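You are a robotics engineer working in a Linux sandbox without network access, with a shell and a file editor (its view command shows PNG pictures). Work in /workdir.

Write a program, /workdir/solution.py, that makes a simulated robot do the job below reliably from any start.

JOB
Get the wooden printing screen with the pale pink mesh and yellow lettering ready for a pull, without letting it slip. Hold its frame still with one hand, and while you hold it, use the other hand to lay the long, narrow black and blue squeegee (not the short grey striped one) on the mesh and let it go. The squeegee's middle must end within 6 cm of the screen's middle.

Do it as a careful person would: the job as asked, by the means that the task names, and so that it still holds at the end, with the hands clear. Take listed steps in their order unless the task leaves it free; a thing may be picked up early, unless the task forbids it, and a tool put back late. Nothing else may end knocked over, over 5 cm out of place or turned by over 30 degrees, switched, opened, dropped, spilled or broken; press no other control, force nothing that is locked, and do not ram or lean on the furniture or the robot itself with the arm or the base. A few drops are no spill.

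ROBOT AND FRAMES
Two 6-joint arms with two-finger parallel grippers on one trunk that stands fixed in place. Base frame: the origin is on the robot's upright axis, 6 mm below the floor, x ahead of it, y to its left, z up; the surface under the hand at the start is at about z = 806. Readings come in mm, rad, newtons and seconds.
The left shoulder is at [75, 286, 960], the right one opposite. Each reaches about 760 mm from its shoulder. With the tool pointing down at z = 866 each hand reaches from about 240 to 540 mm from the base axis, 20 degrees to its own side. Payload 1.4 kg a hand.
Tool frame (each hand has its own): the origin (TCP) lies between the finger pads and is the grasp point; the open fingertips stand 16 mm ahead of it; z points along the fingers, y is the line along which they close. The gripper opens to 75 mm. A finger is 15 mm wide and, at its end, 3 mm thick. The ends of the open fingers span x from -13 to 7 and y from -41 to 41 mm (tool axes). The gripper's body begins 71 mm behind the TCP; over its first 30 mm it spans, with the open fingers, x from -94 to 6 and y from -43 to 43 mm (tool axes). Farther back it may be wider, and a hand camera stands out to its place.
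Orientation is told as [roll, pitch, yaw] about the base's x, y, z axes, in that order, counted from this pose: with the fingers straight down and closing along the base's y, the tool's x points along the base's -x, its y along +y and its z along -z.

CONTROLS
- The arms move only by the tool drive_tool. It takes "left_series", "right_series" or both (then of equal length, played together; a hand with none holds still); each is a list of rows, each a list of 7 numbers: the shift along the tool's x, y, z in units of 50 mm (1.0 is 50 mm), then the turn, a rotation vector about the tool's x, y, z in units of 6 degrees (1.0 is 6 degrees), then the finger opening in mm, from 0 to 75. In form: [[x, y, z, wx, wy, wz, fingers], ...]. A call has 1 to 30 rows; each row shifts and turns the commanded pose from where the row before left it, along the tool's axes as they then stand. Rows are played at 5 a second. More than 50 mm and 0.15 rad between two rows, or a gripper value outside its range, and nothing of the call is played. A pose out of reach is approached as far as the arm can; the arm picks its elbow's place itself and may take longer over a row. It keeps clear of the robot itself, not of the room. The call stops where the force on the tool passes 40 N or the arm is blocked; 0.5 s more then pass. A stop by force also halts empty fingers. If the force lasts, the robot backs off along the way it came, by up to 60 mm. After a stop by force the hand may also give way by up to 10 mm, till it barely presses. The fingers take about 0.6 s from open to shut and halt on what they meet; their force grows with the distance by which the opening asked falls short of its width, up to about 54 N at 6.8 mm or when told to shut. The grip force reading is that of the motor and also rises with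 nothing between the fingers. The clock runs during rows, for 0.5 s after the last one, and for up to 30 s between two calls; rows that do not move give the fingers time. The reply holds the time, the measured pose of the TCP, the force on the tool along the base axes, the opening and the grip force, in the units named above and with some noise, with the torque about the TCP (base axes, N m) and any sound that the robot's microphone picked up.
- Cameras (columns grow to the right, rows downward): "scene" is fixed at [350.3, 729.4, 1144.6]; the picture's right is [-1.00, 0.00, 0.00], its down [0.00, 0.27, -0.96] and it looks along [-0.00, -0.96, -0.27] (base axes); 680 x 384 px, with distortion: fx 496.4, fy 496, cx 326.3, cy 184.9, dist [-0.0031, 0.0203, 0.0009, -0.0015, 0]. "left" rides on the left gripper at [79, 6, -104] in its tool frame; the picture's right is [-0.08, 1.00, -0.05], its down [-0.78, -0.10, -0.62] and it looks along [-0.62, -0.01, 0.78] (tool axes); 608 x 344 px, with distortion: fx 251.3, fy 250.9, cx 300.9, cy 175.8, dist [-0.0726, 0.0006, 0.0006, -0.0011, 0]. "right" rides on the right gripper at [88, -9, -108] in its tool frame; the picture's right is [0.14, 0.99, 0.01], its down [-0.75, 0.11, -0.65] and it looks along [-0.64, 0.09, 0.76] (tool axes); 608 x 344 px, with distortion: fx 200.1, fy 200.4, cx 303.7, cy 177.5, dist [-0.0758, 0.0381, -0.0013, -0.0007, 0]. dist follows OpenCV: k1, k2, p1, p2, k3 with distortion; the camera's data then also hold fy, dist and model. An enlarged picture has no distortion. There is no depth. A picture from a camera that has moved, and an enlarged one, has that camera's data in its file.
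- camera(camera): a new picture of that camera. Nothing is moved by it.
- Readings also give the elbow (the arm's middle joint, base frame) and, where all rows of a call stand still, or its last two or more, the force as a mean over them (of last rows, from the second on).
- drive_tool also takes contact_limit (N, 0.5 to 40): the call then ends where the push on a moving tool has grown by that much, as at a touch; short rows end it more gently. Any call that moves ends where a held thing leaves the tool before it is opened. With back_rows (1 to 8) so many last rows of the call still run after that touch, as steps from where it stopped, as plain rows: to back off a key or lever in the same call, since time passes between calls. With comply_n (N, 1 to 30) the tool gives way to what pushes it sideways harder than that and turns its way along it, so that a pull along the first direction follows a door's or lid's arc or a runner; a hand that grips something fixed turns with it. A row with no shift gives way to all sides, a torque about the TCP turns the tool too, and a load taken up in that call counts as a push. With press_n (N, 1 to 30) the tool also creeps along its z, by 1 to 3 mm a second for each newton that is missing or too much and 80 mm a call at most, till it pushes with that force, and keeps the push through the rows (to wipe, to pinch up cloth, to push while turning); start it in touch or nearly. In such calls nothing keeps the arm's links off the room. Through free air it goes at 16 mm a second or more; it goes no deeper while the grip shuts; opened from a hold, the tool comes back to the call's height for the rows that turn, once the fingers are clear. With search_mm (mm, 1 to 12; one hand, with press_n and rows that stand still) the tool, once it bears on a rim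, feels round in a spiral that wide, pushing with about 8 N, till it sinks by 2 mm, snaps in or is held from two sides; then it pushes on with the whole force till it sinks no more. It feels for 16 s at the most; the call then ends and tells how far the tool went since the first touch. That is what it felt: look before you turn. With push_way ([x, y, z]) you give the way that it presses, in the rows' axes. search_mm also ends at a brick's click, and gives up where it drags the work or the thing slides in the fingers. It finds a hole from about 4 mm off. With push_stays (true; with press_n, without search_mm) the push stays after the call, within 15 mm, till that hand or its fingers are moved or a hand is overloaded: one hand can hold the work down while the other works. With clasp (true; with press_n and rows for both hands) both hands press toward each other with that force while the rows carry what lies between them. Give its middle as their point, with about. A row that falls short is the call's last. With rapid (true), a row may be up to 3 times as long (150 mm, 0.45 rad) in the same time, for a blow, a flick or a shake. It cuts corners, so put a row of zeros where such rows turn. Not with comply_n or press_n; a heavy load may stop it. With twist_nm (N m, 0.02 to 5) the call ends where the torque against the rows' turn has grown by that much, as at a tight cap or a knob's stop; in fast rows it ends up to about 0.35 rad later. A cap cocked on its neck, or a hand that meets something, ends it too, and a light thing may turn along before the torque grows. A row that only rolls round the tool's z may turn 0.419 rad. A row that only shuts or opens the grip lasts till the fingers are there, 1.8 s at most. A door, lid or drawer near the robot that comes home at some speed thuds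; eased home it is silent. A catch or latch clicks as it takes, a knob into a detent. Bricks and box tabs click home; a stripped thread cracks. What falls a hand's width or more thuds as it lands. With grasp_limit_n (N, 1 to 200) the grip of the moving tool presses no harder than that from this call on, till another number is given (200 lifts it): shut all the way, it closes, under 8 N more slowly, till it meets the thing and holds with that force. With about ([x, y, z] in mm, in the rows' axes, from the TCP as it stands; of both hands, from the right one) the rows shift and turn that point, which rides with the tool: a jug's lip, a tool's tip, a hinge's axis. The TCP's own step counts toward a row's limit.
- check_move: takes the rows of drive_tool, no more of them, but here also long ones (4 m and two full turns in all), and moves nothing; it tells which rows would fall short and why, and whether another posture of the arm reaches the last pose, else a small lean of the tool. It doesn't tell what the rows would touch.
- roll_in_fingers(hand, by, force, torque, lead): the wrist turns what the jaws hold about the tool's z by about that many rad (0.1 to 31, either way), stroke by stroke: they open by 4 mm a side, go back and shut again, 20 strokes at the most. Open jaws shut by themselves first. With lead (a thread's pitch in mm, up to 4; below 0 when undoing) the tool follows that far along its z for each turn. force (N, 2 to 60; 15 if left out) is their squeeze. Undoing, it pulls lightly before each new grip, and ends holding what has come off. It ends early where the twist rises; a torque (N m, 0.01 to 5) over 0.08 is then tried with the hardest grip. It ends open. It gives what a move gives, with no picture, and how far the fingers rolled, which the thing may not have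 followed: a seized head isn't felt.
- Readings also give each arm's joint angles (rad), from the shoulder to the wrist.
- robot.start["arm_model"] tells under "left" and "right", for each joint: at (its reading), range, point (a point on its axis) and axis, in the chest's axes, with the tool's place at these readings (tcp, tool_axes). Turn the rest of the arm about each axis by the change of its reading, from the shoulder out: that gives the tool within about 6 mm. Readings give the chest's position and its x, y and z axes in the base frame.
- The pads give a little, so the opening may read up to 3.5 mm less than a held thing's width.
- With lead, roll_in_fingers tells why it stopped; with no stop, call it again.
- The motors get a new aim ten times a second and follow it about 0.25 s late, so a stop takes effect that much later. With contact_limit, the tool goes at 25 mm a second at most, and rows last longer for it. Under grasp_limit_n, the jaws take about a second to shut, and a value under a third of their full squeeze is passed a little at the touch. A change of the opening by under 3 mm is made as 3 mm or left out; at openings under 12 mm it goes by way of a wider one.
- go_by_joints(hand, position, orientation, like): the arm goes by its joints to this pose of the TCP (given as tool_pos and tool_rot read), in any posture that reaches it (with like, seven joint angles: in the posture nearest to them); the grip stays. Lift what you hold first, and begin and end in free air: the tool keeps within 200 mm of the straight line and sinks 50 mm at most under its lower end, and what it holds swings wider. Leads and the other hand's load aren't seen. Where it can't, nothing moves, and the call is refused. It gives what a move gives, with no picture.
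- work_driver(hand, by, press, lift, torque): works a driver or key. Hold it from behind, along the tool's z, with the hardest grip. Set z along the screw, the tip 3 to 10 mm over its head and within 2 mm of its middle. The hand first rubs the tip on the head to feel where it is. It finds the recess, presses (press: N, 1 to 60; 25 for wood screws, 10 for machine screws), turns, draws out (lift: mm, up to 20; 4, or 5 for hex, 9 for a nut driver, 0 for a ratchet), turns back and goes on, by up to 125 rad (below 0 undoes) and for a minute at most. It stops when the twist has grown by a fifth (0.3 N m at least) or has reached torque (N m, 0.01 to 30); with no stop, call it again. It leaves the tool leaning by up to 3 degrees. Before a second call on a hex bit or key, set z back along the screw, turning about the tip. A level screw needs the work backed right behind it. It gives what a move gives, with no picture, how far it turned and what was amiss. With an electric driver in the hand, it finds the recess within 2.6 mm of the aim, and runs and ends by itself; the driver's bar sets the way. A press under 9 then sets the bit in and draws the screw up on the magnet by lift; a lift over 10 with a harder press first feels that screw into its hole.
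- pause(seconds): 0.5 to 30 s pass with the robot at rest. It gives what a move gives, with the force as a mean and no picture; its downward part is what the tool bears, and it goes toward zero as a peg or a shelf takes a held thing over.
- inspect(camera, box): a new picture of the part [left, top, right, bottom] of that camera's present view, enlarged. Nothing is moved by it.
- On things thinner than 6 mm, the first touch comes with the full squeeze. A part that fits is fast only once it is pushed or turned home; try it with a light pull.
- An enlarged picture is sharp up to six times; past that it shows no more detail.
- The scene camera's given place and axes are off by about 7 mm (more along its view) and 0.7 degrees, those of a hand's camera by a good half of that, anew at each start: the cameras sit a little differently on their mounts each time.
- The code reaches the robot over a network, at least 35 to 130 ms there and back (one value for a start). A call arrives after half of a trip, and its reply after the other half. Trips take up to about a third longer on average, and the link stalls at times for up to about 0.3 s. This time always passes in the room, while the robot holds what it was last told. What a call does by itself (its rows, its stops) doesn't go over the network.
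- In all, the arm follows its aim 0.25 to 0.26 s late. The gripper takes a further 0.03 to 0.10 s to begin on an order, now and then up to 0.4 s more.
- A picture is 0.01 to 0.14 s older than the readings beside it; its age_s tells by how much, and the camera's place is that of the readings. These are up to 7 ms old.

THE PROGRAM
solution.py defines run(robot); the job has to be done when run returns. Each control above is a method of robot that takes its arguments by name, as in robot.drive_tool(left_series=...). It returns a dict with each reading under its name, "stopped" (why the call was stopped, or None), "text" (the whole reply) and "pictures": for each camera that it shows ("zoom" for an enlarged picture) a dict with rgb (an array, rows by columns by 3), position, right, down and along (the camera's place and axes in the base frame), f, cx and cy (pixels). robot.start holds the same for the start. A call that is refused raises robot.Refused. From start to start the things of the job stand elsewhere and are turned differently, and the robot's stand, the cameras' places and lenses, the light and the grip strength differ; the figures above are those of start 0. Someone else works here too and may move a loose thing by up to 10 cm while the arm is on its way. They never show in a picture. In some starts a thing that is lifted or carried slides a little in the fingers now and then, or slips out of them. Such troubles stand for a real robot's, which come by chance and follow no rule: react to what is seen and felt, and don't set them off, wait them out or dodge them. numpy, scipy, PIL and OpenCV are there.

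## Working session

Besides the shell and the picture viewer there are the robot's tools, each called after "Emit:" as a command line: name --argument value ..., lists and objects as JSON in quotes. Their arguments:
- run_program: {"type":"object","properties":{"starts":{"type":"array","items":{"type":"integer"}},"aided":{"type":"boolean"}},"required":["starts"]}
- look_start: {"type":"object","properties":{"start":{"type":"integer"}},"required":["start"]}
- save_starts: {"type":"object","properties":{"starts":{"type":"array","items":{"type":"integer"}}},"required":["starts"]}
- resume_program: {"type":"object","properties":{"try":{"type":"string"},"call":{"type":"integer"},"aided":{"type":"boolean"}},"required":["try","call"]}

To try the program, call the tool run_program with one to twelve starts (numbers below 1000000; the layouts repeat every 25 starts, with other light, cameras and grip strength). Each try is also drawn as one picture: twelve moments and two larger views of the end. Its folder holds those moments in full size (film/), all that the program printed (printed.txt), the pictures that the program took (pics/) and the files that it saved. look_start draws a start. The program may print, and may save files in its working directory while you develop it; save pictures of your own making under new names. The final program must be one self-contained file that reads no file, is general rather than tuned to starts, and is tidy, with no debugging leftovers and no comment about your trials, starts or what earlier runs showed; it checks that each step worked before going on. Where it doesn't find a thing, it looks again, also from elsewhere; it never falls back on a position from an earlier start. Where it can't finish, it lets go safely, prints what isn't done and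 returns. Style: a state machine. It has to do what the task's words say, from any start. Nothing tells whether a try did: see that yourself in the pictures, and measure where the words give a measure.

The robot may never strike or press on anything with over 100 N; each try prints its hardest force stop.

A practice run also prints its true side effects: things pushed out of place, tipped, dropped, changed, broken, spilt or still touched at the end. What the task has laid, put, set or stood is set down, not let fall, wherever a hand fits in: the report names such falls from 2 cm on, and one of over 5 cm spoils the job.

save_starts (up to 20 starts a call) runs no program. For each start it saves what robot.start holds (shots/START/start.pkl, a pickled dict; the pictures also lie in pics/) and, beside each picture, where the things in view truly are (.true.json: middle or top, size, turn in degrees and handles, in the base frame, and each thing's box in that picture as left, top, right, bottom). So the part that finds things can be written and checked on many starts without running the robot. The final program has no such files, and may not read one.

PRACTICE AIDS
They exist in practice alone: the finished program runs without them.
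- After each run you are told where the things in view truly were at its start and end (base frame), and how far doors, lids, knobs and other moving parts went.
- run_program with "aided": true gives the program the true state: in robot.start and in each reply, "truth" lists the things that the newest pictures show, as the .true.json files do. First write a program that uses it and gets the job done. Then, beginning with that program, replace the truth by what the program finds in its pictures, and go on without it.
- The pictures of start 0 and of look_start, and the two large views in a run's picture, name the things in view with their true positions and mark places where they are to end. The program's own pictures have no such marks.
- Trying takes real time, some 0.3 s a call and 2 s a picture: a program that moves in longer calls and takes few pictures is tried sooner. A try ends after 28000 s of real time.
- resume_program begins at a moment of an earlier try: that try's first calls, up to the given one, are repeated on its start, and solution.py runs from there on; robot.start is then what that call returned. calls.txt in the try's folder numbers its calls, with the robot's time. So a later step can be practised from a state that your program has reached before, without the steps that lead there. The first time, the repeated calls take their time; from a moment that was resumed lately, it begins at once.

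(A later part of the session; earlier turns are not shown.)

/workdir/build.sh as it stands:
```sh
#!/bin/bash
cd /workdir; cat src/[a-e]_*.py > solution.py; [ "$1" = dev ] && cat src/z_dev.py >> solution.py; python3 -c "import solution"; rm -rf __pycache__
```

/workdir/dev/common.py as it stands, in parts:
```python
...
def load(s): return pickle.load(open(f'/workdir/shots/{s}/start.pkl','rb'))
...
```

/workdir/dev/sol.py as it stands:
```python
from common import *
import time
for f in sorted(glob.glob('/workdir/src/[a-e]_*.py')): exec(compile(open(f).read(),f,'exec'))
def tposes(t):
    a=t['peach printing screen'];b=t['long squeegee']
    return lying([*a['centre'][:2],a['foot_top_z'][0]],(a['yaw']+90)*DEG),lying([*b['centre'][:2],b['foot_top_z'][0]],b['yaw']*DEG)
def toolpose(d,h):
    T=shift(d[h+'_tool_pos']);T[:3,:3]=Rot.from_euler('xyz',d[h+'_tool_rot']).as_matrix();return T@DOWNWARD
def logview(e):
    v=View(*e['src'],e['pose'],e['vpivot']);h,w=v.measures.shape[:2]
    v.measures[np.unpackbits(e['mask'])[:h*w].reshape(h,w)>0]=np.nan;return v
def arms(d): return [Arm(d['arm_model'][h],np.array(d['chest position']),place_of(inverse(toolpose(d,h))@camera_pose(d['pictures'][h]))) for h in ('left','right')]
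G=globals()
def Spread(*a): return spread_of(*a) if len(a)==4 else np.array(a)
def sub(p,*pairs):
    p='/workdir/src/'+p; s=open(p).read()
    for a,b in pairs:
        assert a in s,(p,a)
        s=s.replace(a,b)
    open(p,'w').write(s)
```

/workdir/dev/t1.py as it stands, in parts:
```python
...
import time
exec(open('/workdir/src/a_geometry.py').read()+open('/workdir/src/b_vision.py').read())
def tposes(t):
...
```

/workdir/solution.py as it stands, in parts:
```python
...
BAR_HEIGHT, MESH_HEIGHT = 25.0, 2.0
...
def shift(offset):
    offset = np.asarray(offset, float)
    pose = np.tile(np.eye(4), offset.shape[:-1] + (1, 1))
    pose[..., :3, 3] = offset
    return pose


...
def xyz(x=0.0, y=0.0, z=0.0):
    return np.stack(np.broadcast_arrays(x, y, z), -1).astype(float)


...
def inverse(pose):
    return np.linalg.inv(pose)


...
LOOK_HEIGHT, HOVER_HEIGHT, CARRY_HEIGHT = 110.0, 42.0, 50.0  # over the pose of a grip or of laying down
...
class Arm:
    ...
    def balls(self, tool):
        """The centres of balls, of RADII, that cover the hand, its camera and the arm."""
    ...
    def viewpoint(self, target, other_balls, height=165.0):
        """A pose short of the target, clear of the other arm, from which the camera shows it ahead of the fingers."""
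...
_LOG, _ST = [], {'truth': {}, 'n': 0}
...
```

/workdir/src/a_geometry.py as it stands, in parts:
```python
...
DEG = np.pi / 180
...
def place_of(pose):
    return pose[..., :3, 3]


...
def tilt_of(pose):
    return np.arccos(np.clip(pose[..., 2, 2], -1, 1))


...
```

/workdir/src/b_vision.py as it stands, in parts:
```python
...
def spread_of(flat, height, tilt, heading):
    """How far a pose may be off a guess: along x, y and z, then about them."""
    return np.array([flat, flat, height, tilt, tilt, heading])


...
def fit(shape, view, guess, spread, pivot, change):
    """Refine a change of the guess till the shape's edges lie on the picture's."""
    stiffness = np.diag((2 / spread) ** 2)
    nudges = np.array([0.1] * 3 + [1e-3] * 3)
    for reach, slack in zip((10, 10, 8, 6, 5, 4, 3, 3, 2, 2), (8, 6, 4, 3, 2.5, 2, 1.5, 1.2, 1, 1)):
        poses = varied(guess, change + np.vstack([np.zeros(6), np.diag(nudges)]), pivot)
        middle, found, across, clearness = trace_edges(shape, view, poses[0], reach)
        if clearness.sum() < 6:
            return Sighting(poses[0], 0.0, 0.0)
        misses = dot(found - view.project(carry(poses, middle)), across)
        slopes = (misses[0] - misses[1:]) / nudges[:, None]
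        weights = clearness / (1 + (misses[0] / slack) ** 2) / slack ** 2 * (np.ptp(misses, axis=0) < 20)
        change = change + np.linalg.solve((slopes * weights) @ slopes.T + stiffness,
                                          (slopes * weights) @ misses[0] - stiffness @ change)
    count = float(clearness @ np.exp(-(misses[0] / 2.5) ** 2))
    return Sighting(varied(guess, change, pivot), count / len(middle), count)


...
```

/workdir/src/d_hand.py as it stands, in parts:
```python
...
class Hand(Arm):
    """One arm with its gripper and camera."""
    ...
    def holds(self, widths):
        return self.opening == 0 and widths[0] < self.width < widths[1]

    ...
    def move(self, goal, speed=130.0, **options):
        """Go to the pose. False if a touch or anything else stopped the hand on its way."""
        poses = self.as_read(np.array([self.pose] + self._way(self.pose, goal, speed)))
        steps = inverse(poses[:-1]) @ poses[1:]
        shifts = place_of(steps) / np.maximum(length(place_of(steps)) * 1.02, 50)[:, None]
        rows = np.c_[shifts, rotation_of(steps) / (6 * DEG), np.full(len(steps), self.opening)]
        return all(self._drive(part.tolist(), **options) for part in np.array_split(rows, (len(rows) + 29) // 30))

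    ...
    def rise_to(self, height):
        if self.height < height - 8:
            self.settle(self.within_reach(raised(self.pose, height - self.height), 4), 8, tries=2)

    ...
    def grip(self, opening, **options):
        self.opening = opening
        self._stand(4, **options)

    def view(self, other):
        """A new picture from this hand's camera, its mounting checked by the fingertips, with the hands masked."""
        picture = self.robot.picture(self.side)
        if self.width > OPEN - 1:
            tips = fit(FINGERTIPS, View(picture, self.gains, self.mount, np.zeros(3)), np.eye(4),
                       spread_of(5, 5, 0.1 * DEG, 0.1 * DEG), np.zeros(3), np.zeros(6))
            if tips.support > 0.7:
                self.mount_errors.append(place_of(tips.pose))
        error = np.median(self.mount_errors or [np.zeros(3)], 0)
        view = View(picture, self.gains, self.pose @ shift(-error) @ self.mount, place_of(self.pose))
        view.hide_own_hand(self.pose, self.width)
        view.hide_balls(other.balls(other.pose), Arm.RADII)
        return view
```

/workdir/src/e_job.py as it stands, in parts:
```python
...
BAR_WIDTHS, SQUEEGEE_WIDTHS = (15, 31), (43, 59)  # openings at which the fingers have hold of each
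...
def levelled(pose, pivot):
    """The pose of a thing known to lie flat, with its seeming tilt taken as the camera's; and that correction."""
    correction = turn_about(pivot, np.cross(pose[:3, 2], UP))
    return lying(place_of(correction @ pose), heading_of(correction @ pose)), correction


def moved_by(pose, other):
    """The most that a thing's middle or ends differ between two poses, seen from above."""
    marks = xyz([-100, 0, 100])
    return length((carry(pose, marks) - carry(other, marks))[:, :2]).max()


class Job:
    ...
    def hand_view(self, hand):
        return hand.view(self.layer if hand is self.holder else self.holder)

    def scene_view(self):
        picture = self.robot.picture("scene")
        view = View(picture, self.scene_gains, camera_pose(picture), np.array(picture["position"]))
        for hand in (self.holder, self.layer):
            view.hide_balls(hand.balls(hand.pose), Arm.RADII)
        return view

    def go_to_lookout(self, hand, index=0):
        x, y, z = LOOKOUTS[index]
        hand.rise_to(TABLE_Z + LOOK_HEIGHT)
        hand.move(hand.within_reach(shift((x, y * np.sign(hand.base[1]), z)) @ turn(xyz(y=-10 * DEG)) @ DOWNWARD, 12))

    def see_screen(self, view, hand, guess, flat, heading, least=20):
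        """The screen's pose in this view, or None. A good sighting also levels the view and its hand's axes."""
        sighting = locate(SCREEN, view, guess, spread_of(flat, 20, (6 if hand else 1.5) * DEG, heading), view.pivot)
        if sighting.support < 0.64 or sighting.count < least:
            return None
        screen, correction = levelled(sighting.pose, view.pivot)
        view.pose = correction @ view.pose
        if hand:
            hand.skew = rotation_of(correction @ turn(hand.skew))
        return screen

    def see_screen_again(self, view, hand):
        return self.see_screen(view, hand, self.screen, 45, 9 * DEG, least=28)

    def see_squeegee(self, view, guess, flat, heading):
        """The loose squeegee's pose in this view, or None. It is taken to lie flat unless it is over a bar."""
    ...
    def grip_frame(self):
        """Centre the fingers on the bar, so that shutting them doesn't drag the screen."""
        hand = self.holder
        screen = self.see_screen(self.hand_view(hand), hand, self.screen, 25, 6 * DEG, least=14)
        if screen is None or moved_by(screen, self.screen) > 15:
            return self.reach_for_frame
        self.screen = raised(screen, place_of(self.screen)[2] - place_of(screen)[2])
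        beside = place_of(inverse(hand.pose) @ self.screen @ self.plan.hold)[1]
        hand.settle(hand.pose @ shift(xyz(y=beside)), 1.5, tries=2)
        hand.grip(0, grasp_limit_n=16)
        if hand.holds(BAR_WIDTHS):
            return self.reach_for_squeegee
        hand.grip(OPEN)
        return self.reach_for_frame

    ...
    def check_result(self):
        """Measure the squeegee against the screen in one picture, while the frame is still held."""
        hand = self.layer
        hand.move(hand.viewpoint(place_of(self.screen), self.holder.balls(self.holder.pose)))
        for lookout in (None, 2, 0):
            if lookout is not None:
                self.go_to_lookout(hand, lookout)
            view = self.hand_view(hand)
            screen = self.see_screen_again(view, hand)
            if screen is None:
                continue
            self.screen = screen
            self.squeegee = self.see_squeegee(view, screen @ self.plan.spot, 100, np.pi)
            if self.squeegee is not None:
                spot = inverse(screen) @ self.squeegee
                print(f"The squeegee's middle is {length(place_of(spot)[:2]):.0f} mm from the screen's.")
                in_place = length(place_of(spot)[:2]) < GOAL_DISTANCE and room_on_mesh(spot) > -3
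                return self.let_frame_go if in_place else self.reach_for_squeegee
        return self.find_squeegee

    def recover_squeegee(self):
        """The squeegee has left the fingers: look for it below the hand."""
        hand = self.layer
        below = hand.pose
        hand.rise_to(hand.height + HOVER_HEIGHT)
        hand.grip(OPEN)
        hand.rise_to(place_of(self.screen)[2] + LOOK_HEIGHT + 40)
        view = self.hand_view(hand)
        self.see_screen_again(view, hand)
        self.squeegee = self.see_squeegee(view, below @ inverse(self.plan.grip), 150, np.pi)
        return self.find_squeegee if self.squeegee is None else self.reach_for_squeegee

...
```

```bash
cd /workdir && cat runs/014_start344/reads.txt | sed 's/\.0,/,/g; s/, /,/g' | tail -34
```

```text
9 drive 24.5 R [524.3,-264.9,870.3] [0,-0.192,0.042] F[-10.3,-2.5,-0.5] w74.9 g0.2 L [329,220.2,998.6] w74.9 S [556,-143,813.0] 92.0 *
10 pause 25.6 R [524.2,-263.7,870.2] [0,-0.192,0.043] F[-2.7,0.2,1.5] w74.9 g0.1 L [329,220.2,998.6] w74.9 S [556,-143,813.0] 92.0 *
12 drive 30.5 R [524.4,-265.7,828.0] [-0.007,-0.184,0.047] F[0.4,0.1,2.4] w74.9 g0.1 L [329,220.2,998.6] w74.9 S [556,-143,813.0] 92.0 *
13 pause 31.6 R [524.4,-265.7,828.1] [-0.007,-0.184,0.047] F[0.4,0.7,1.7] w74.9 g0.1 L [329,220.2,998.6] w74.9 S [556,-143,813.0] 92.0 *
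15 drive 39.1 R [523.1,-266,822.5] [-0.012,-0.18,0.05] F[-2.2,-0.6,-0.4] w25.9 g18.4 L [329,220.2,998.6] w74.9 S [556,-144,813.0] 92.0 *
16 drive 43.8 R [523.3,-271.7,822.2] [-0.014,-0.178,0.014] F[-3.4,-0.8,1.4] w25.9 g13.7 L [423.6,186.5,927.8] w74.9 S [559,-153,814.0] 89.0 *
17 pause 44.9 R [523.3,-271.7,822.2] [-0.014,-0.178,0.014] F[-3.7,-1.9,0.5] w25.9 g14.1 L [423.6,186.5,927.9] w74.9 S [559,-153,814.0] 89.0 *
19 drive 50.0 R [523.3,-271.6,822.2] [-0.014,-0.178,0.014] F[-3.1,-1.9,-0.5] w25.9 g13.4 L [409.5,179,863.1] w74.9 S [559,-153,814.0] 89.0 *
20 drive 50.8 R [523.3,-271.6,822.2] [-0.014,-0.178,0.014] F[-3.8,-1.1,-0.4] w25.9 g13.6 L [404.6,177.1,858.0] w74.9 S [559,-153,814.0] 89.0 *
21 pause 51.8 R [523.3,-271.6,822.2] [-0.014,-0.178,0.014] F[-3.1,-1,0.1] w25.9 g13.7 L [404.6,177.1,858.1] w74.9 S [559,-153,814.0] 89.0 *
23 drive 55.8 R [523.4,-271.6,822.2] [-0.014,-0.178,0.014] F[-4.5,-0.9,0.2] w25.9 g13.5 L [404,176.6,843.8] w74.9 S [559,-153,814.0] 89.0 *
24 drive 57.2 R [523.4,-271.5,822.2] [-0.014,-0.178,0.014] F[-2.8,-1.8,0.6] w25.9 g13.0 L [406.7,177.5,824.7] w74.9 S [559,-152,814.0] 89.0 *
25 pause 58.3 R [523.4,-271.5,822.2] [-0.014,-0.178,0.014] F[-3.6,-1.8,0.0] w25.9 g13.5 L [406.7,177.5,824.8] w74.9 S [559,-152,814.0] 89.0 *
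27 drive 61.7 R [523.4,-271.5,822.2] [-0.014,-0.178,0.014] F[-4.3,-1.9,-0.5] w25.9 g13.4 L [407.5,177.1,819.1] w74.9 S [559,-152,814.0] 89.0 *
28 drive 63.3 R [523.5,-271.4,822.2] [-0.014,-0.178,0.014] F[-3.9,-2,-0.2] w25.9 g13.8 L [404.8,177.3,818.9] w51.6 S [559,-152,814.0] 89.0 *
29 drive 64.7 R [523.5,-271.4,822.2] [-0.014,-0.18,0.014] F[-3.3,-1.5,0.2] w25.9 g13.5 L [397.2,182.3,846.5] w51.6 S [559,-152,814.0] 89.0 *
30 drive 65.7 R [523.5,-271.3,822.2] [-0.012,-0.18,0.016] F[-3.1,-1.6,-0.2] w25.9 g13.4 L [405.4,180.2,868.5] w51.6 S [559,-152,814.0] 89.0 *
31 pause 66.7 R [523.5,-271.3,822.2] [-0.012,-0.18,0.016] F[-3.3,-0.8,-0.1] w25.9 g13.6 L [405.4,180.2,868.4] w51.6 S [559,-152,814.0] 89.0 *
33 drive 73.4 R [523.6,-271.1,822.1] [-0.012,-0.18,0.016] F[-2.9,-1.3,0.1] w25.9 g13.8 L [480.1,-109.3,885.3] w51.6 S [559,-152,814.0] 89.0 *
34 pause 74.5 R [523.6,-271.1,822.1] [-0.012,-0.18,0.016] F[-3.5,-0.9,-0.6] w25.9 g13.4 L [480.1,-109.3,885.5] w51.6 S [559,-152,814.0] 89.0 *
36 drive 78.0 R [523.6,-271.1,822.1] [-0.012,-0.18,0.016] F[-3.9,-1.2,0.7] w25.9 g13.4 L [482.8,-111.9,884.4] w51.6 S [559,-152,814.0] 89.0 *
37 pause 79.1 R [523.6,-271.1,822.1] [-0.012,-0.18,0.016] F[-3.7,-1.4,0.6] w25.9 g13.3 L [482.8,-112,884.6] w51.6 S [559,-152,814.0] 89.0 *
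39 drive 82.6 R [523.6,-271.1,822.1] [-0.012,-0.18,0.016] F[-3,-1.6,0.6] w25.9 g13.7 L [483.4,-111.6,877.1] w51.6 S [559,-152,814.0] 89.0 *
40 drive 84.0 R [523.6,-271,822.1] [-0.012,-0.18,0.016] F[-3.4,-1.5,-0.7] w25.9 g13.4 L [484.3,-111.8,859.0] w51.6 S [559,-152,814.0] 89.0 *
41 drive 85.0 R [523.6,-271,822.1] [-0.012,-0.18,0.016] F[-3.7,-0.7,0.9] w25.9 g13.3 L [485.2,-112.6,845.8] w51.6 S [559,-152,814.0] 89.0 *
42 drive 87.4 R [523.7,-271,822.1] [-0.012,-0.18,0.016] F[-3.6,-1.2,0.2] w25.9 g13.2 L [489.9,-117.1,830.9] w51.6 S [559,-152,814.0] 89.0 *
43 drive 89.0 R [523.7,-271,822.0] [-0.012,-0.18,0.016] F[-2.9,-1.6,0.4] w25.9 g13.2 L [491.5,-119.8,832.7] w74.6 S [559,-152,813.0] 89.0 *
44 drive 90.4 R [523.7,-271,822.0] [-0.012,-0.18,0.016] F[-3.7,-2,0.4] w25.9 g13.7 L [492.9,-121.7,863.9] w74.6 S [559,-152,813.0] 89.0 *
45 drive 91.4 R [523.7,-270.9,822.0] [-0.012,-0.18,0.016] F[-3.5,-1.8,-0.7] w25.9 g13.7 L [491,-119.1,869.9] w74.6 S [559,-152,813.0] 89.0 *
46 drive 93.1 R [523.8,-270.9,822.0] [-0.012,-0.18,0.016] F[-2.9,-2.7,-0.4] w25.9 g13.4 L [422.5,-33.1,980.4] w74.6 S [559,-152,813.0] 89.0 *
47 pause 94.2 R [523.8,-270.9,822.0] [-0.012,-0.18,0.016] F[-3.3,-1.5,0.4] w25.9 g13.5 L [422.7,-33,980.3] w74.6 S [559,-152,813.0] 89.0 *
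49 drive 99.8 R [523.8,-270.9,822.0] [-0.012,-0.18,0.016] F[-3.4,-1.7,0.0] w25.9 g13.9 L [330.8,221.3,1002.6] w74.6 S [559,-152,813.0] 89.0 *
50 drive 101.5 R [523.9,-268.4,821.9] [-0.016,-0.182,0.04] F[0.1,-0.1,0.1] w74.9 g0.0 L [330.8,221.3,1002.5] w74.6 S [559,-152,813.0] 89.0 *
51 drive 104.1 R [524.4,-267.5,952.2] [-0.015,-0.183,0.044] F[-12.6,-0.7,-4.7] w74.9 g0.1 L [330.8,221.3,1002.5] w74.6 S [559,-152,813.0] 89.0 *
```

```bash
cd /workdir && cp src/e_job.py /tmp/e_job_before_firm.py && python3 - <<'E'
p='src/e_job.py'; s=open(p).read()
s=s.replace("""        hand.grip(0, grasp_limit_n=16)
        if hand.holds(BAR_WIDTHS):
""","""        hand.grip(0, grasp_limit_n=16)
        if hand.holds(BAR_WIDTHS):
            hand.grip(0, grasp_limit_n=40)
""")
open(p,'w').write(s)
E
./build.sh dev
```

```text
(no output)
```

Emit:
run_program --starts '[344,400,401,402,403,404,405,406]' --aided true

```text
start 344: the program ran to its end; ended at 120 s after 63 calls; force stops 0; side effects: none; picture: runs/015_start344/film.png
truly, at the start (base frame, mm): peach printing screen middle [556.0, -143.0, 813.0], turned 92.0 degrees; long squeegee middle [416.0, 120.0, 811.0], turned -83.0 degrees
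truly, at the end (base frame, mm): peach printing screen middle [558.0, -152.0, 813.0], turned 90.0 degrees; long squeegee middle [541.0, -136.0, 814.0], turned -27.0 degrees; inky rag middle [789.0, -502.0, 807.0], its own corners [[813.0, -480.0, 801.0], [886.0, -536.0, 801.0], [830.0, -545.0, 802.0], [735.0, -424.0, 802.0]], 55% lying open; cotton test cloth middle [501.0, 574.0, 801.0], its own corners [[360.0, 686.0, 801.0], [368.0, 465.0, 801.0], [628.0, 473.0, 803.0], [619.0, 693.0, 805.0]], 100% lying open
15 states; The squeegee's middle is 16 mm from the screen's. Done: the squeegee lies in the middle of the mesh and both hands are clear.

start 400: the program ran to its end; ended at 105 s after 53 calls; force stops 0; side effects: none; picture: runs/015_start400/film.png
truly, at the start (base frame, mm): peach printing screen middle [377.0, -131.0, 818.0], turned -96.0 degrees; long squeegee middle [450.0, 100.0, 817.0], turned 145.0 degrees; inky rag middle [570.0, -422.0, 812.0], its own corners [[597.0, -403.0, 806.0], [660.0, -471.0, 806.0], [604.0, -471.0, 807.0], [529.0, -335.0, 807.0]], 55% lying open
truly, at the end (base frame, mm): peach printing screen middle [377.0, -131.0, 818.0], turned -96.0 degrees; long squeegee middle [374.0, -118.0, 819.0], turned 166.0 degrees; inky rag middle [570.0, -422.0, 812.0], its own corners [[597.0, -403.0, 806.0], [660.0, -471.0, 806.0], [604.0, -471.0, 807.0], [529.0, -335.0, 807.0]], 55% lying open; ink spatula middle [758.0, -428.0, 908.0], turned 12.0 degrees; ink tub middle [780.0, -442.0, 856.0], turned -97.0 degrees; inky plastic bag middle [780.0, -442.0, 839.0]; sponge middle [697.0, 222.0, 816.0]; sponge middle [716.0, 211.0, 836.0]; blank transfer sheet middle [855.0, -272.0, 806.0], its own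 corners [[723.0, -160.0, 806.0], [700.0, -349.0, 806.0], [988.0, -383.0, 806.0], [1011.0, -194.0, 806.0]], 100% lying open; transfer offcut middle [540.0, -674.0, 806.0], its own corners [[459.0, -622.0, 806.0], [443.0, -676.0, 806.0], [621.0, -726.0, 806.0], [637.0, -672.0, 806.0]], 100% lying open; wrapper scrap middle [740.0, -577.0, 807.0], its own corners [[718.0, -558.0, 808.0], [716.0, -593.0, 807.0], [762.0, -596.0, 806.0], [764.0, -560.0, 806.0]], 100% lying open
13 states; The squeegee's middle is 12 mm from the screen's. Done: the squeegee lies in the middle of the mesh and both hands are clear.

start 401: the program ran to its end; ended at 106 s after 51 calls; force stops 0; side effects: none; picture: runs/015_start401/film.png
truly, at the start (base frame, mm): peach printing screen middle [470.0, -135.0, 818.0], turned 84.0 degrees; long squeegee middle [452.0, 146.0, 817.0], turned 47.0 degrees
truly, at the end (base frame, mm): peach printing screen middle [470.0, -134.0, 818.0], turned 84.0 degrees; long squeegee middle [469.0, -118.0, 819.0], turned -24.0 degrees; inky rag middle [734.0, -352.0, 812.0], its own corners [[758.0, -330.0, 806.0], [830.0, -387.0, 806.0], [775.0, -395.0, 807.0], [680.0, -273.0, 808.0]], 55% lying open; ink spatula middle [921.0, -330.0, 908.0], turned 21.0 degrees; transfer offcut middle [742.0, -606.0, 806.0], its own corners [[654.0, -567.0, 806.0], [646.0, -622.0, 806.0], [830.0, -646.0, 806.0], [837.0, -590.0, 806.0]], 100% lying open
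13 states; The squeegee's middle is 8 mm from the screen's. Done: the squeegee lies in the middle of the mesh and both hands are clear.

start 402: the program ran to its end; ended at 105 s after 55 calls; force stops 0; side effects: none; picture: runs/015_start402/film.png
truly, at the start (base frame, mm): peach printing screen middle [384.0, -58.0, 807.0], turned 40.0 degrees; long squeegee middle [334.0, 354.0, 805.0], turned -81.0 degrees; inky rag middle [614.0, -426.0, 801.0], its own corners [[639.0, -404.0, 795.0], [708.0, -465.0, 795.0], [653.0, -471.0, 796.0], [563.0, -345.0, 796.0]], 55% lying open; sponge middle [669.0, 228.0, 804.0]; sponge middle [688.0, 220.0, 825.0]
truly, at the end (base frame, mm): peach printing screen middle [385.0, -58.0, 807.0], turned 40.0 degrees; long squeegee middle [385.0, -59.0, 808.0], turned -32.0 degrees; inky rag middle [614.0, -426.0, 801.0], its own corners [[639.0, -404.0, 795.0], [708.0, -465.0, 795.0], [653.0, -471.0, 796.0], [563.0, -345.0, 796.0]], 55% lying open; sponge middle [669.0, 228.0, 804.0]; sponge middle [688.0, 220.0, 825.0]; ink spatula middle [801.0, -411.0, 896.0], turned 18.0 degrees; ink tub middle [825.0, -423.0, 845.0], turned -90.0 degrees; inky plastic bag middle [824.0, -423.0, 828.0]
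13 states; The squeegee's middle is 3 mm from the screen's. Done: the squeegee lies in the middle of the mesh and both hands are clear.

start 403: the program ran to its end; ended at 105 s after 54 calls; force stops 0; side effects: none; picture: runs/015_start403/film.png
truly, at the start (base frame, mm): peach printing screen middle [490.0, -189.0, 811.0], turned 116.0 degrees; long squeegee middle [511.0, 193.0, 810.0], turned 92.0 degrees
truly, at the end (base frame, mm): peach printing screen middle [490.0, -190.0, 811.0], turned 115.0 degrees; long squeegee middle [484.0, -183.0, 812.0], turned 179.0 degrees; inky rag middle [734.0, -422.0, 806.0], its own corners [[760.0, -401.0, 799.0], [828.0, -463.0, 799.0], [772.0, -468.0, 800.0], [686.0, -340.0, 800.0]], 55% lying open
13 states; The squeegee's middle is 7 mm from the screen's. Done: the squeegee lies in the middle of the mesh and both hands are clear.

start 404: the program ran to its end; ended at 103 s after 51 calls; force stops 0; side effects: none; picture: runs/015_start404/film.png
truly, at the start (base frame, mm): peach printing screen middle [397.0, -155.0, 810.0], turned 78.0 degrees; long squeegee middle [438.0, 156.0, 809.0], turned 27.0 degrees
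truly, at the end (base frame, mm): peach printing screen middle [397.0, -156.0, 810.0], turned 78.0 degrees; long squeegee middle [391.0, -138.0, 811.0], turned -21.0 degrees; inky rag middle [609.0, -430.0, 805.0], its own corners [[635.0, -411.0, 798.0], [699.0, -478.0, 799.0], [643.0, -479.0, 800.0], [566.0, -345.0, 800.0]], 55% lying open; ink spatula middle [796.0, -433.0, 900.0], turned 13.0 degrees; ink tub middle [819.0, -447.0, 848.0], turned -96.0 degrees; inky plastic bag middle [818.0, -447.0, 831.0]; sponge middle [723.0, 216.0, 808.0]; transfer offcut middle [583.0, -683.0, 798.0], its own corners [[501.0, -632.0, 798.0], [487.0, -687.0, 798.0], [665.0, -734.0, 798.0], [680.0, -680.0, 798.0]], 100% lying open; sponge middle [742.0, 205.0, 828.0]
13 states; The squeegee's middle is 8 mm from the screen's. Done: the squeegee lies in the middle of the mesh and both hands are clear.

start 405: the program ran to its end; ended at 103 s after 51 calls; force stops 0; side effects: none; picture: runs/015_start405/film.png
truly, at the start (base frame, mm): peach printing screen middle [379.0, -159.0, 822.0], turned -102.0 degrees; long squeegee middle [384.0, 147.0, 820.0], turned 33.0 degrees; inky rag middle [621.0, -451.0, 816.0], its own corners [[648.0, -432.0, 810.0], [712.0, -497.0, 810.0], [657.0, -499.0, 811.0], [577.0, -366.0, 811.0]], 55% lying open
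truly, at the end (base frame, mm): peach printing screen middle [379.0, -159.0, 822.0], turned -102.0 degrees; long squeegee middle [373.0, -148.0, 823.0], turned -12.0 degrees; inky rag middle [621.0, -451.0, 816.0], its own corners [[648.0, -432.0, 810.0], [712.0, -497.0, 810.0], [657.0, -499.0, 811.0], [577.0, -366.0, 811.0]], 55% lying open; ink spatula middle [809.0, -451.0, 911.0], turned 14.0 degrees; ink tub middle [832.0, -464.0, 860.0], turned -95.0 degrees; inky plastic bag middle [831.0, -464.0, 843.0]; sponge middle [725.0, 197.0, 819.0]; sponge middle [745.0, 187.0, 839.0]
13 states; The squeegee's middle is 9 mm from the screen's. Done: the squeegee lies in the middle of the mesh and both hands are clear.

start 406: the program ran to its end; ended at 107 s after 55 calls; force stops 0; side effects: none; picture: runs/015_start406/film.png
truly, at the start (base frame, mm): peach printing screen middle [436.0, -203.0, 819.0], turned -16.0 degrees; long squeegee middle [488.0, 202.0, 818.0], turned -54.0 degrees; inky rag middle [707.0, -374.0, 814.0], its own corners [[734.0, -355.0, 807.0], [798.0, -422.0, 807.0], [742.0, -422.0, 808.0], [665.0, -288.0, 809.0]], 55% lying open
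truly, at the end (base frame, mm): peach printing screen middle [437.0, -203.0, 819.0], turned -16.0 degrees; long squeegee middle [423.0, -183.0, 820.0], turned -78.0 degrees; inky rag middle [707.0, -374.0, 814.0], its own corners [[734.0, -355.0, 807.0], [798.0, -422.0, 807.0], [742.0, -422.0, 808.0], [665.0, -288.0, 809.0]], 55% lying open
14 states; The squeegee's middle is 19 mm from the screen's. Done: the squeegee lies in the middle of the mesh and both hands are clear.
```

```bash
cd /workdir && cat runs/015_start344/reads.txt | sed 's/\.0,/,/g; s/, /,/g' | awk 'NR>=8' | cut -c1-150 | awk '{k=$5 $(NF-2) $(NF-1); if (substr(k,1,4) $(NF-2) != p) print; p=substr(k,1,4) $(NF-2)}'; for r in runs/015_*; do echo $r; grep -E "grip r|TRUE peach" $r/trace.txt | cut -c1-100; done
```

```text
11 pause 24.8 R [522.7,-266.5,865.3] [-0.005,-0.182,0.047] F[-2.6,-0.9,0.0] w74.9 g0.1 L [329.6,219.7,999.4] w74.9 S [556,-143,813.0] 92.0 *
13 drive 30.2 R [523.1,-265.8,828.2] [-0.005,-0.182,0.047] F[-6.7,-0.8,1.7] w74.9 g0.0 L [329.6,219.7,999.4] w74.9 S [556,-143,813.0] 92.0 *
16 drive 38.8 R [522.1,-266.1,824.1] [-0.009,-0.184,0.051] F[-3.4,-1.1,-0.3] w25.9 g18.3 L [329.6,219.7,999.4] w74.9 S [556,-144,813.0] 92.0 *
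17 drive 40.2 R [521.4,-272.8,824.4] [-0.017,-0.18,0.023] F[-1.7,-0.9,-0.1] w25.9 g36.6 L [329.7,219.7,999.4] w74.9 S [558,-154,814.0] 89.0 *
18 drive 44.9 R [521.7,-272.4,824.4] [-0.017,-0.182,0.023] F[-2.7,-1.8,-0.1] w25.9 g36.1 L [423,187,927.8] w74.9 S [558,-153,814.0] 90.0 *
23 pause 52.5 R [522,-272.4,824.6] [-0.016,-0.182,0.023] F[-1.9,-1.7,-0.1] w25.9 g35.6 L [403.6,178.3,856.9] w74.9 S [558,-153,814.0] 90.0 *
41 drive 80.8 R [522.3,-271.9,824.6] [-0.015,-0.184,0.023] F[-3.1,-2,0.4] w25.9 g36.0 L [476.4,195.2,837.0] w51.6 S [558,-152,814.0] 90.0 *
62 drive 117.6 R [522,-267.3,824.3] [-0.017,-0.181,0.047] F[-4.3,-0.5,0.1] w74.9 g0.0 L [331.2,222.2,1004.0] w74.6 S [558,-152,813.0] 90.0 *
63 drive 120.0 R [521.6,-267.3,949.6] [-0.019,-0.179,0.051] F[-6.7,-0.6,-2.7] w74.9 g0.0 L [331.2,222.2,1004.0] w74.6 S [558,-152,813.0] 90.0 *
runs/015_start344
  TRUE peach [556.0, -144.0, 813.0] 92.0 0 [800.0, 825.0]
  grip r (0,) 25.9 18.3 [-3.4, -1.1, -0.3] z 824.1 7.5s
  TRUE peach [558.0, -154.0, 814.0] 89.0 0 [800.0, 828.0]
  grip r (0,) 25.9 36.6 [-1.7, -0.9, -0.1] z 824.4 1.4s
  TRUE peach [558.0, -153.0, 814.0] 90.0 0 [800.0, 828.0]
  TRUE peach [558.0, -152.0, 814.0] 90.0 0 [800.0, 828.0]
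  TRUE peach [558.0, -152.0, 813.0] 90.0 0 [800.0, 825.0]
  grip r (75.0,) 74.9 0.0 [-4.3, -0.5, 0.1] z 824.3 1.8s
runs/015_start400
  grip r (0,) 23.8 13.6 [-0.3, -0.1, 0.7] z 828.5 7.1s
  grip r (0,) 23.4 32.3 [-0.8, -0.3, 0.8] z 828.5 1.4s
  grip r (75.0,) 74.9 0.0 [-1.1, 0.7, 0.3] z 828.5 1.8s
runs/015_start401
  grip r (0,) 26.2 15.6 [-3.7, -0.7, 0.0] z 831.6 7.3s
  grip r (0,) 26.0 41.8 [-2.2, -1.6, -0.2] z 831.7 1.4s
  TRUE peach [470.0, -134.0, 818.0] 84.0 0 [806.0, 831.0]
  grip r (75.0,) 74.8 0.1 [-4.1, -0.2, -0.7] z 831.6 1.9s
runs/015_start402
  grip r (0,) 26.2 16.3 [-1.3, 0.7, 0.1] z 815.3 4.8s
  grip r (0,) 26.2 41.6 [-1.0, 0.4, 0.3] z 815.3 1.4s
  TRUE peach [385.0, -58.0, 807.0] 40.0 0 [794.0, 819.0]
  grip r (75.0,) 74.6 0.0 [0.9, 0.0, 0.9] z 814.1 2.0s
runs/015_start403
  grip r (0,) 26.0 10.8 [-3.4, -0.1, 0.4] z 824.9 4.7s
  grip r (0,) 25.7 37.3 [-3.1, 0.3, -0.3] z 825.0 1.4s
  TRUE peach [490.0, -190.0, 811.0] 116.0 0 [799.0, 824.0]
  TRUE peach [490.0, -190.0, 811.0] 115.0 0 [799.0, 824.0]
  grip r (75.0,) 74.7 0.1 [-4.5, -0.4, 0.0] z 824.9 1.8s
runs/015_start404
  grip r (0,) 26.2 12.3 [-2.4, 0.6, -0.2] z 822.6 7.2s
  grip r (0,) 25.9 34.7 [-1.6, 0.7, 0.7] z 822.6 1.4s
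  TRUE peach [397.0, -156.0, 810.0] 78.0 0 [798.0, 823.0]
  TRUE peach [397.0, -156.0, 811.0] 78.0 0 [798.0, 823.0]
  TRUE peach [397.0, -156.0, 810.0] 78.0 0 [798.0, 823.0]
  grip r (75.0,) 74.8 0.1 [-2.3, 0.8, 0.4] z 822.6 1.7s
runs/015_start405
  grip r (0,) 23.5 14.1 [-1.4, -0.8, 0.6] z 833.5 7.3s
  grip r (0,) 23.5 34.2 [0.8, -0.7, 0.4] z 833.5 1.4s
  grip r (75.0,) 74.8 0.2 [-2.6, -1.3, 0.0] z 833.6 1.8s
runs/015_start406
  grip r (0,) 26.2 19.0 [-0.5, 0.5, 1.8] z 831.5 7.0s
  grip r (0,) 26.0 35.8 [-0.6, -0.7, 1.9] z 831.5 1.3s
  TRUE peach [437.0, -203.0, 819.0] -16.0 0 [807.0, 832.0]
  grip r (75.0,) 75.0 0.1 [0.7, -0.3, 1.2] z 831.4 1.8s
```

```bash
cd /workdir && sed -n '/^lift/,$p' runs/015_start344/trace.txt | cut -c1-170
```

```text
lift #40 t79 w 51.6 25.9
  TRUE peach [558.0, -152.0, 814.0] 90.0 0 [800.0, 828.0]
  TRUE long  [484.0, 136.0, 826.0] -83.0 3 [809.0, 842.0]
    mv l [ 0.  0. 50.] err [ -8.5   5.  -31.5] [1.8 2.7 0.1] F [0.5, -0.4, -5.9]
  TRUE long  [492.0, 134.0, 858.0] -83.0 1 [844.0, 871.0]
    mv l [ 8.5 -5.  31.5] err [-0.4  4.  -0.2] [ 1.3  0.1 -0. ] F [-1.3, 0.7, -5.6]
bring_over_mesh #42 t82 w 51.6 25.9
  L15 left Q sup 0.97 n 35 err [-491.9 -134.8 -851.5] 83.0 truetilt 1 tilt [-0.1 -1.1] t0.5
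  inhand pinch [-61.7   0.   14.7] -> [-62.    0.8  18.1] rot [0.1 1.1 0. ]
  L16 left S sup 0.89 n 18 err [ 4.1  1.3 -1.6] 0.5 truetilt 0 tilt [ 0.3 -0.1] t1.6
  PLAN hold [ 38. 122.] h3| grip s-62 l33 h-82->-23| off [13.8 -2.3] skew -27 roll 5 room 30 slack 26
  TRUE long  [538.0, -125.0, 876.0] -27.0 3 [863.0, 888.0]
    mv l [  -2.8 -303.2    4.1] err [-3.9  3.  18.7] [-0.4  0.1 -0.9] F [-6.8, 7.7, -3.4]
bring_over_mesh #45 t89 w 51.6 25.9
  L17 left Q sup 0.95 n 36 err [-538.2  125.3 -864.2] 27.1 truetilt 3 tilt [-0.1  0.4] t0.5
  inhand pinch [-62.    0.8  18.1] -> [-61.7   0.7  17.7] rot [ 0.1 -0.4  0.1]
  L18 left S sup 0.90 n 73 err [  1.3 -10.8   8.7] 1.9 truetilt 0 tilt [ 1.3 -1.2] t1.8
  PLAN hold [ 38. 122.] h2| grip s-62 l33 h-24->-24| off [ 20.  -19.6] skew -27 roll 5 room 13 slack 20
  TRUE long  [540.0, -131.0, 869.0] -27.0 4 [854.0, 884.0]
    mv l [ 2.5 -5.2 -6.1] err [ 0.3 -0.5 -0.2] [ 0.2 -0.2  0. ] F [-7.5, 8.1, -1.4]
bring_over_mesh #48 t94 w 51.6 25.9
  L19 left Q sup 0.94 n 37 err [-540.   130.9 -858.4] 27.0 truetilt 4 tilt [-0.  -0.2] t0.6
  inhand pinch [-61.7   0.7  17.7] -> [-61.7   0.7  17.9] rot [ 0.   0.2 -0. ]
  L20 left S sup 0.89 n 64 err [ 3.4 -8.3  9.2] 1.8 truetilt 0 tilt [-0.3 -0.3] t2.3
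lay_down #50 t94 w 51.6 25.9
  TRUE long  [539.0, -131.0, 857.0] -27.0 4 [842.0, 872.0]
    mv l [  0.3   1.  -13.3] err [-0.4 -0.4  1.8] [ 0.3 -0.2  0.1] F [2.7, -3.5, -0.2]
  TRUE long  [539.0, -134.0, 845.0] -27.0 5 [830.0, 860.0]
    mv l [  0.4   0.4 -15.8] err [ 0.6 -2.5  2.9] [-0.4 -0.1 -0.1] F [0.7, -0.5, -0.1]
  TRUE long  [538.0, -131.0, 825.0] -27.0 5 [809.0, 841.0]
    mv l [ -0.6   2.5 -14.9] err [-0.9 -0.6 -3.9] [-0.   0.3 -0.1] F [-1.9, 1.5, -1.8]
  TRUE long  [542.0, -135.0, 817.0] -27.0 5 [803.0, 830.0]
  touch [  3.4  -3.6 -10.3] [-0.9, -0.3, 0.3]
let_squeegee_go #54 t104 w 51.6 25.9
  TRUE long  [541.0, -136.0, 815.0] -27.0 0 [803.0, 826.0]
  grip l (75.0,) 74.6 0.0 [-3.4, 2.7, 0.9] z 836.6 1.6s
    mv l [ 0.  0. 42.] err [  1.   -0.7 -14.4] [ 0.2  0.1 -0.1] F [-1.1, 1.5, -2.5]
    mv l [-1.   0.7 14.4] err [ 0.6  0.  -1.2] [ 0.  -0.1  0.1] F [1.5, -0.8, -1.3]
check_result #57 t108 w 74.6 25.9
    mv l [-67.5  87.3  98.9] err [ 1.4 -0.8  3.6] [-0.5 -0.2  0.6] F [4.2, -5.5, 0.9]
  L21 left S sup 0.85 n 128 err [ 8.3 -6.5  7.3] 1.8 truetilt 0 tilt [1.3 1.2] t1.7
  L22 left Q sup 0.98 n 63 err [ 10.4 -12.4  -9. ] 2.2 truetilt 0 tilt [-1.1  1.3] t0.8
The squeegee's middle is 16 mm from the screen's.
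let_frame_go #60 t110 w 74.6 25.9
    mv l [-93.3 252.7  20.2] err [1.2 2.1 4. ] [-0.  -0.6 -0.2] F [0.8, -0.8, -0.6]
  TRUE peach [558.0, -152.0, 813.0] 90.0 0 [800.0, 825.0]
  TRUE long  [541.0, -136.0, 814.0] -27.0 0 [803.0, 825.0]
  grip r (75.0,) 74.9 0.0 [-4.3, -0.5, 0.1] z 824.3 1.8s
    mv r [  0.    0.  125.7] err [-0.4  0.  -0.4] [-0.1  0.1  0.2] F [-6.7, -0.6, -2.7]
  mount [(7, array([-3.1,  0.4, -0.2]), array([2.3, 1.5, 0. ])), (3, array([ 7.5, -2.3, -0.6]), array([ 0.5, -1.2, -0. ]))]
Done: the squeegee lies in the middle of the mesh and both hands are clear.
```

```bash
cd /workdir/dev && export OMP_NUM_THREADS=1 && cat > stats.py <<'E'
from sol import *
import pickle,sys
rows=[]
for r in sorted(glob.glob('../runs/01[0-9]_*'))+sorted(glob.glob('../runs/00[89]_*')):
    try: L=pickle.load(open(r+'/log.pkl','rb'))
    except Exception as e: print(r,e); continue
    for i,e in enumerate(L):
        pose,sup,n=e['res']; sp=np.array(e['spread'])
        if len(sp)!=6: continue
        lev,_=levelled(pose,e['pivot'])
        dz=place_of(lev)[2]-place_of(e['guess'])[2]
        rows.append((r[8:],i,e['name'],e['cam'],e['state'],sup,n,dz,sp[2],tilt_of(pose)/DEG,sp[4]/DEG))
print(len(rows))
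for x in rows:
    if x[5]>0.55 and (abs(x[7])>1.0*x[8] or x[9]>1.3*x[10]): print(*[f'{v:.2f}' if isinstance(v,float) else v for v in x])
print('low support')
for x in rows:
    if x[5]<0.78: print(*[f'{v:.2f}' if isinstance(v,float) else v for v in x])
E
python3 stats.py
```

```text
807
010_start215 1 S left find_squeegee 0.97 175.14 -21.81 20.00 3.54 6.00
010_start218 2 Q left find_squeegee 0.96 60.64 -3.73 18.00 5.77 4.00
011_start306 9 Q left reach_for_squeegee 0.72 34.49 -33.72 18.00 3.21 4.00
low support
010_start201 12 S left bring_over_mesh 0.41 10.72 3.57 20.00 1.23 6.00
010_start204 11 Q left bring_over_mesh 0.73 28.45 -1.22 8.00 1.06 25.00
010_start215 6 S left reach_for_squeegee 0.00 0.00 0.00 20.00 0.00 6.00
010_start215 8 S left reach_for_squeegee 0.00 0.00 0.00 20.00 0.00 6.00
010_start215 12 S left bring_over_mesh 0.00 0.00 0.00 20.00 0.00 6.00
010_start216 6 S left reach_for_squeegee 0.00 0.00 0.00 20.00 0.00 6.00
010_start216 8 S left reach_for_squeegee 0.00 0.00 0.00 20.00 0.00 6.00
010_start216 10 S left reach_for_squeegee 0.00 0.00 0.00 20.00 0.00 6.00
010_start216 12 S left reach_for_squeegee 0.00 0.00 0.00 20.00 0.00 6.00
010_start216 16 S left bring_over_mesh 0.00 0.00 0.00 20.00 0.00 6.00
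010_start224 2 Q left find_squeegee 0.67 40.02 -1.26 18.00 0.60 4.00
010_start224 5 S right reach_for_frame 0.74 97.04 3.74 20.00 2.27 6.00
011_start302 12 S left bring_over_mesh 0.00 0.00 0.00 20.00 0.00 6.00
011_start302 15 S left check_result 0.70 83.37 0.41 20.00 0.90 6.00
011_start303 1 S left find_squeegee 0.64 87.04 1.20 20.00 0.25 6.00
011_start303 12 S left bring_over_mesh 0.00 0.00 0.00 20.00 0.00 6.00
011_start306 9 Q left reach_for_squeegee 0.72 34.49 -33.72 18.00 3.21 4.00
011_start307 8 S left reach_for_squeegee 0.00 0.00 0.00 20.00 0.00 6.00
011_start307 12 S left reach_for_squeegee 0.00 0.00 0.00 20.00 0.00 6.00
011_start307 16 S left bring_over_mesh 0.00 0.00 0.00 20.00 0.00 6.00
011_start310 11 Q left bring_over_mesh 0.78 31.14 -1.02 8.00 0.14 25.00
012_start315 6 S left reach_for_squeegee 0.00 0.00 0.00 20.00 0.00 6.00
012_start315 8 S left reach_for_squeegee 0.00 0.00 0.00 20.00 0.00 6.00
012_start315 12 S left bring_over_mesh 0.00 0.00 0.00 20.00 0.00 6.00
012_start316 6 S left reach_for_squeegee 0.00 0.00 0.00 20.00 0.00 6.00
012_start316 8 S left reach_for_squeegee 0.00 0.00 0.00 20.00 0.00 6.00
012_start316 12 S left bring_over_mesh 0.00 0.00 0.00 20.00 0.00 6.00
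012_start317 9 Q left reach_for_squeegee 0.62 35.14 1.83 18.00 1.16 4.00
012_start324 2 Q left find_squeegee 0.62 37.28 -3.24 18.00 2.70 4.00
012_start336 6 S left reach_for_squeegee 0.78 92.59 3.12 20.00 0.72 6.00
012_start338 13 Q left bring_over_mesh 0.66 22.28 0.33 8.00 0.10 25.00
012_start344 8 S left reach_for_squeegee 0.73 65.84 1.32 20.00 0.28 6.00
015_start400 13 Q left bring_over_mesh 0.77 29.87 -0.36 8.00 0.08 25.00
015_start402 12 S left bring_over_mesh 0.00 0.00 0.00 20.00 0.00 6.00
015_start403 12 S left bring_over_mesh 0.00 0.00 0.00 20.00 0.00 6.00
```

```bash
cd /workdir/dev && export OMP_NUM_THREADS=1 && cat > ed.py <<'E'
from sol import *
sub('b_vision.py',("""        if clearness.sum() < 6:
""","""        if clearness.sum() < 6 or abs(change[2]) > 1.6 * spread[2]:
"""))
sub('d_hand.py',("spread_of(5, 5, 0.1 * DEG, 0.1 * DEG)","spread_of(6, 7, 0.1 * DEG, 0.1 * DEG)"))
sub('e_job.py',("hand.grip(0, grasp_limit_n=40)","hand.grip(0, grasp_limit_n=32)"),
("""                spot = inverse(screen) @ self.squeegee
""","""                spot = inverse(screen) @ slid_to_height(self.squeegee, view, place_of(screen)[2] + MESH_HEIGHT)
"""),
("""def moved_by(""","""def slid_to_height(pose, view, height):
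    \"\"\"The pose of a thing whose height is known, with its seeming distance from the camera put right.\"\"\"
    sight = place_of(pose) - place_of(view.pose)
    return shift(sight * (height - place_of(pose)[2]) / sight[2]) @ pose


def moved_by("""),
("""        hand.rise_to(place_of(self.screen)[2] + LOOK_HEIGHT + 40)
        view = self.hand_view(hand)
        self.see_screen_again(view, hand)
        self.squeegee = self.see_squeegee(view, below @ inverse(self.plan.grip), 150, np.pi)
""","""        view = self.look_at(xyz(*place_of(below)[:2], place_of(self.screen)[2]))
        self.see_screen_again(view, hand)
        self.squeegee = self.see_squeegee(view, below, 150, np.pi)
"""),
("        below = hand.pose\n","        below = hand.pose @ inverse(self.plan.grip)\n"),
("""        hand.move(hand.viewpoint(place_of(self.screen), self.holder.balls(self.holder.pose)))
        for lookout in (None, 2, 0):
            if lookout is not None:
                self.go_to_lookout(hand, lookout)
            view = self.hand_view(hand)
""","""        for lookout in (None, 2, 0):
            view = self.look_at(place_of(self.screen)) if lookout is None else self.look_from(hand, lookout)
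"""),
("""    def see_screen(self, view""","""    def look_from(self, hand, lookout):
        self.go_to_lookout(hand, lookout)
        return self.hand_view(hand)

    def look_at(self, place):
        self.layer.move(self.layer.viewpoint(place, self.holder.balls(self.holder.pose)))
        return self.hand_view(self.layer)

    def see_screen(self, view"""),
("""            if hand:
                self.go_to_lookout(self.layer)
                self.go_to_lookout(hand, lookout)
            view = self.hand_view(hand) if hand else self.scene_view()
""","""            if lookout == 0:
                self.go_to_lookout(self.layer)
            view = self.look_from(hand, lookout) if hand else self.scene_view()
"""),
("""            if hand:
                self.go_to_lookout(hand, lookout)
            view = self.hand_view(hand) if hand else self.scene_view()
""","""            view = self.look_from(hand, lookout) if hand else self.scene_view()
"""))
E
python3 ed.py; cd ..; cat build.sh
cat > src/z_slip.py <<'E'


# ---- development: let the squeegee out of the fingers once, part way along the carry
_drive0 = Hand._drive
_SL = {'done': False}
def _d(self, rows, **o):
    if self.side == 'left' and _ST.get('state') == 'bring_over_mesh' and not _SL['done'] and len(rows) > 8:
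        _SL['done'] = True
        rng = np.random.default_rng(int(abs(self.robot.robot.start['right_tool_pos'][0] * 1000 + self.robot.robot.start['left_tool_pos'][1] * 10)))
        k = max(1, int(len(rows) * rng.uniform(0.15, 0.85)))
        print('  SLIP after', k, 'of', len(rows))
        _drive0(self, rows[:k] + [[0] * 6 + [66]] * 3 + [[0] * 6 + [0]] * 2)
        return False
    return _drive0(self, rows, **o)
Hand._drive = _d
E
./build.sh dev && cat src/z_slip.py >> solution.py
```

```text
#!/bin/bash
cd /workdir; cat src/[a-e]_*.py > solution.py; [ "$1" = dev ] && cat src/z_dev.py >> solution.py; python3 -c "import solution"; rm -rf __pycache__
```

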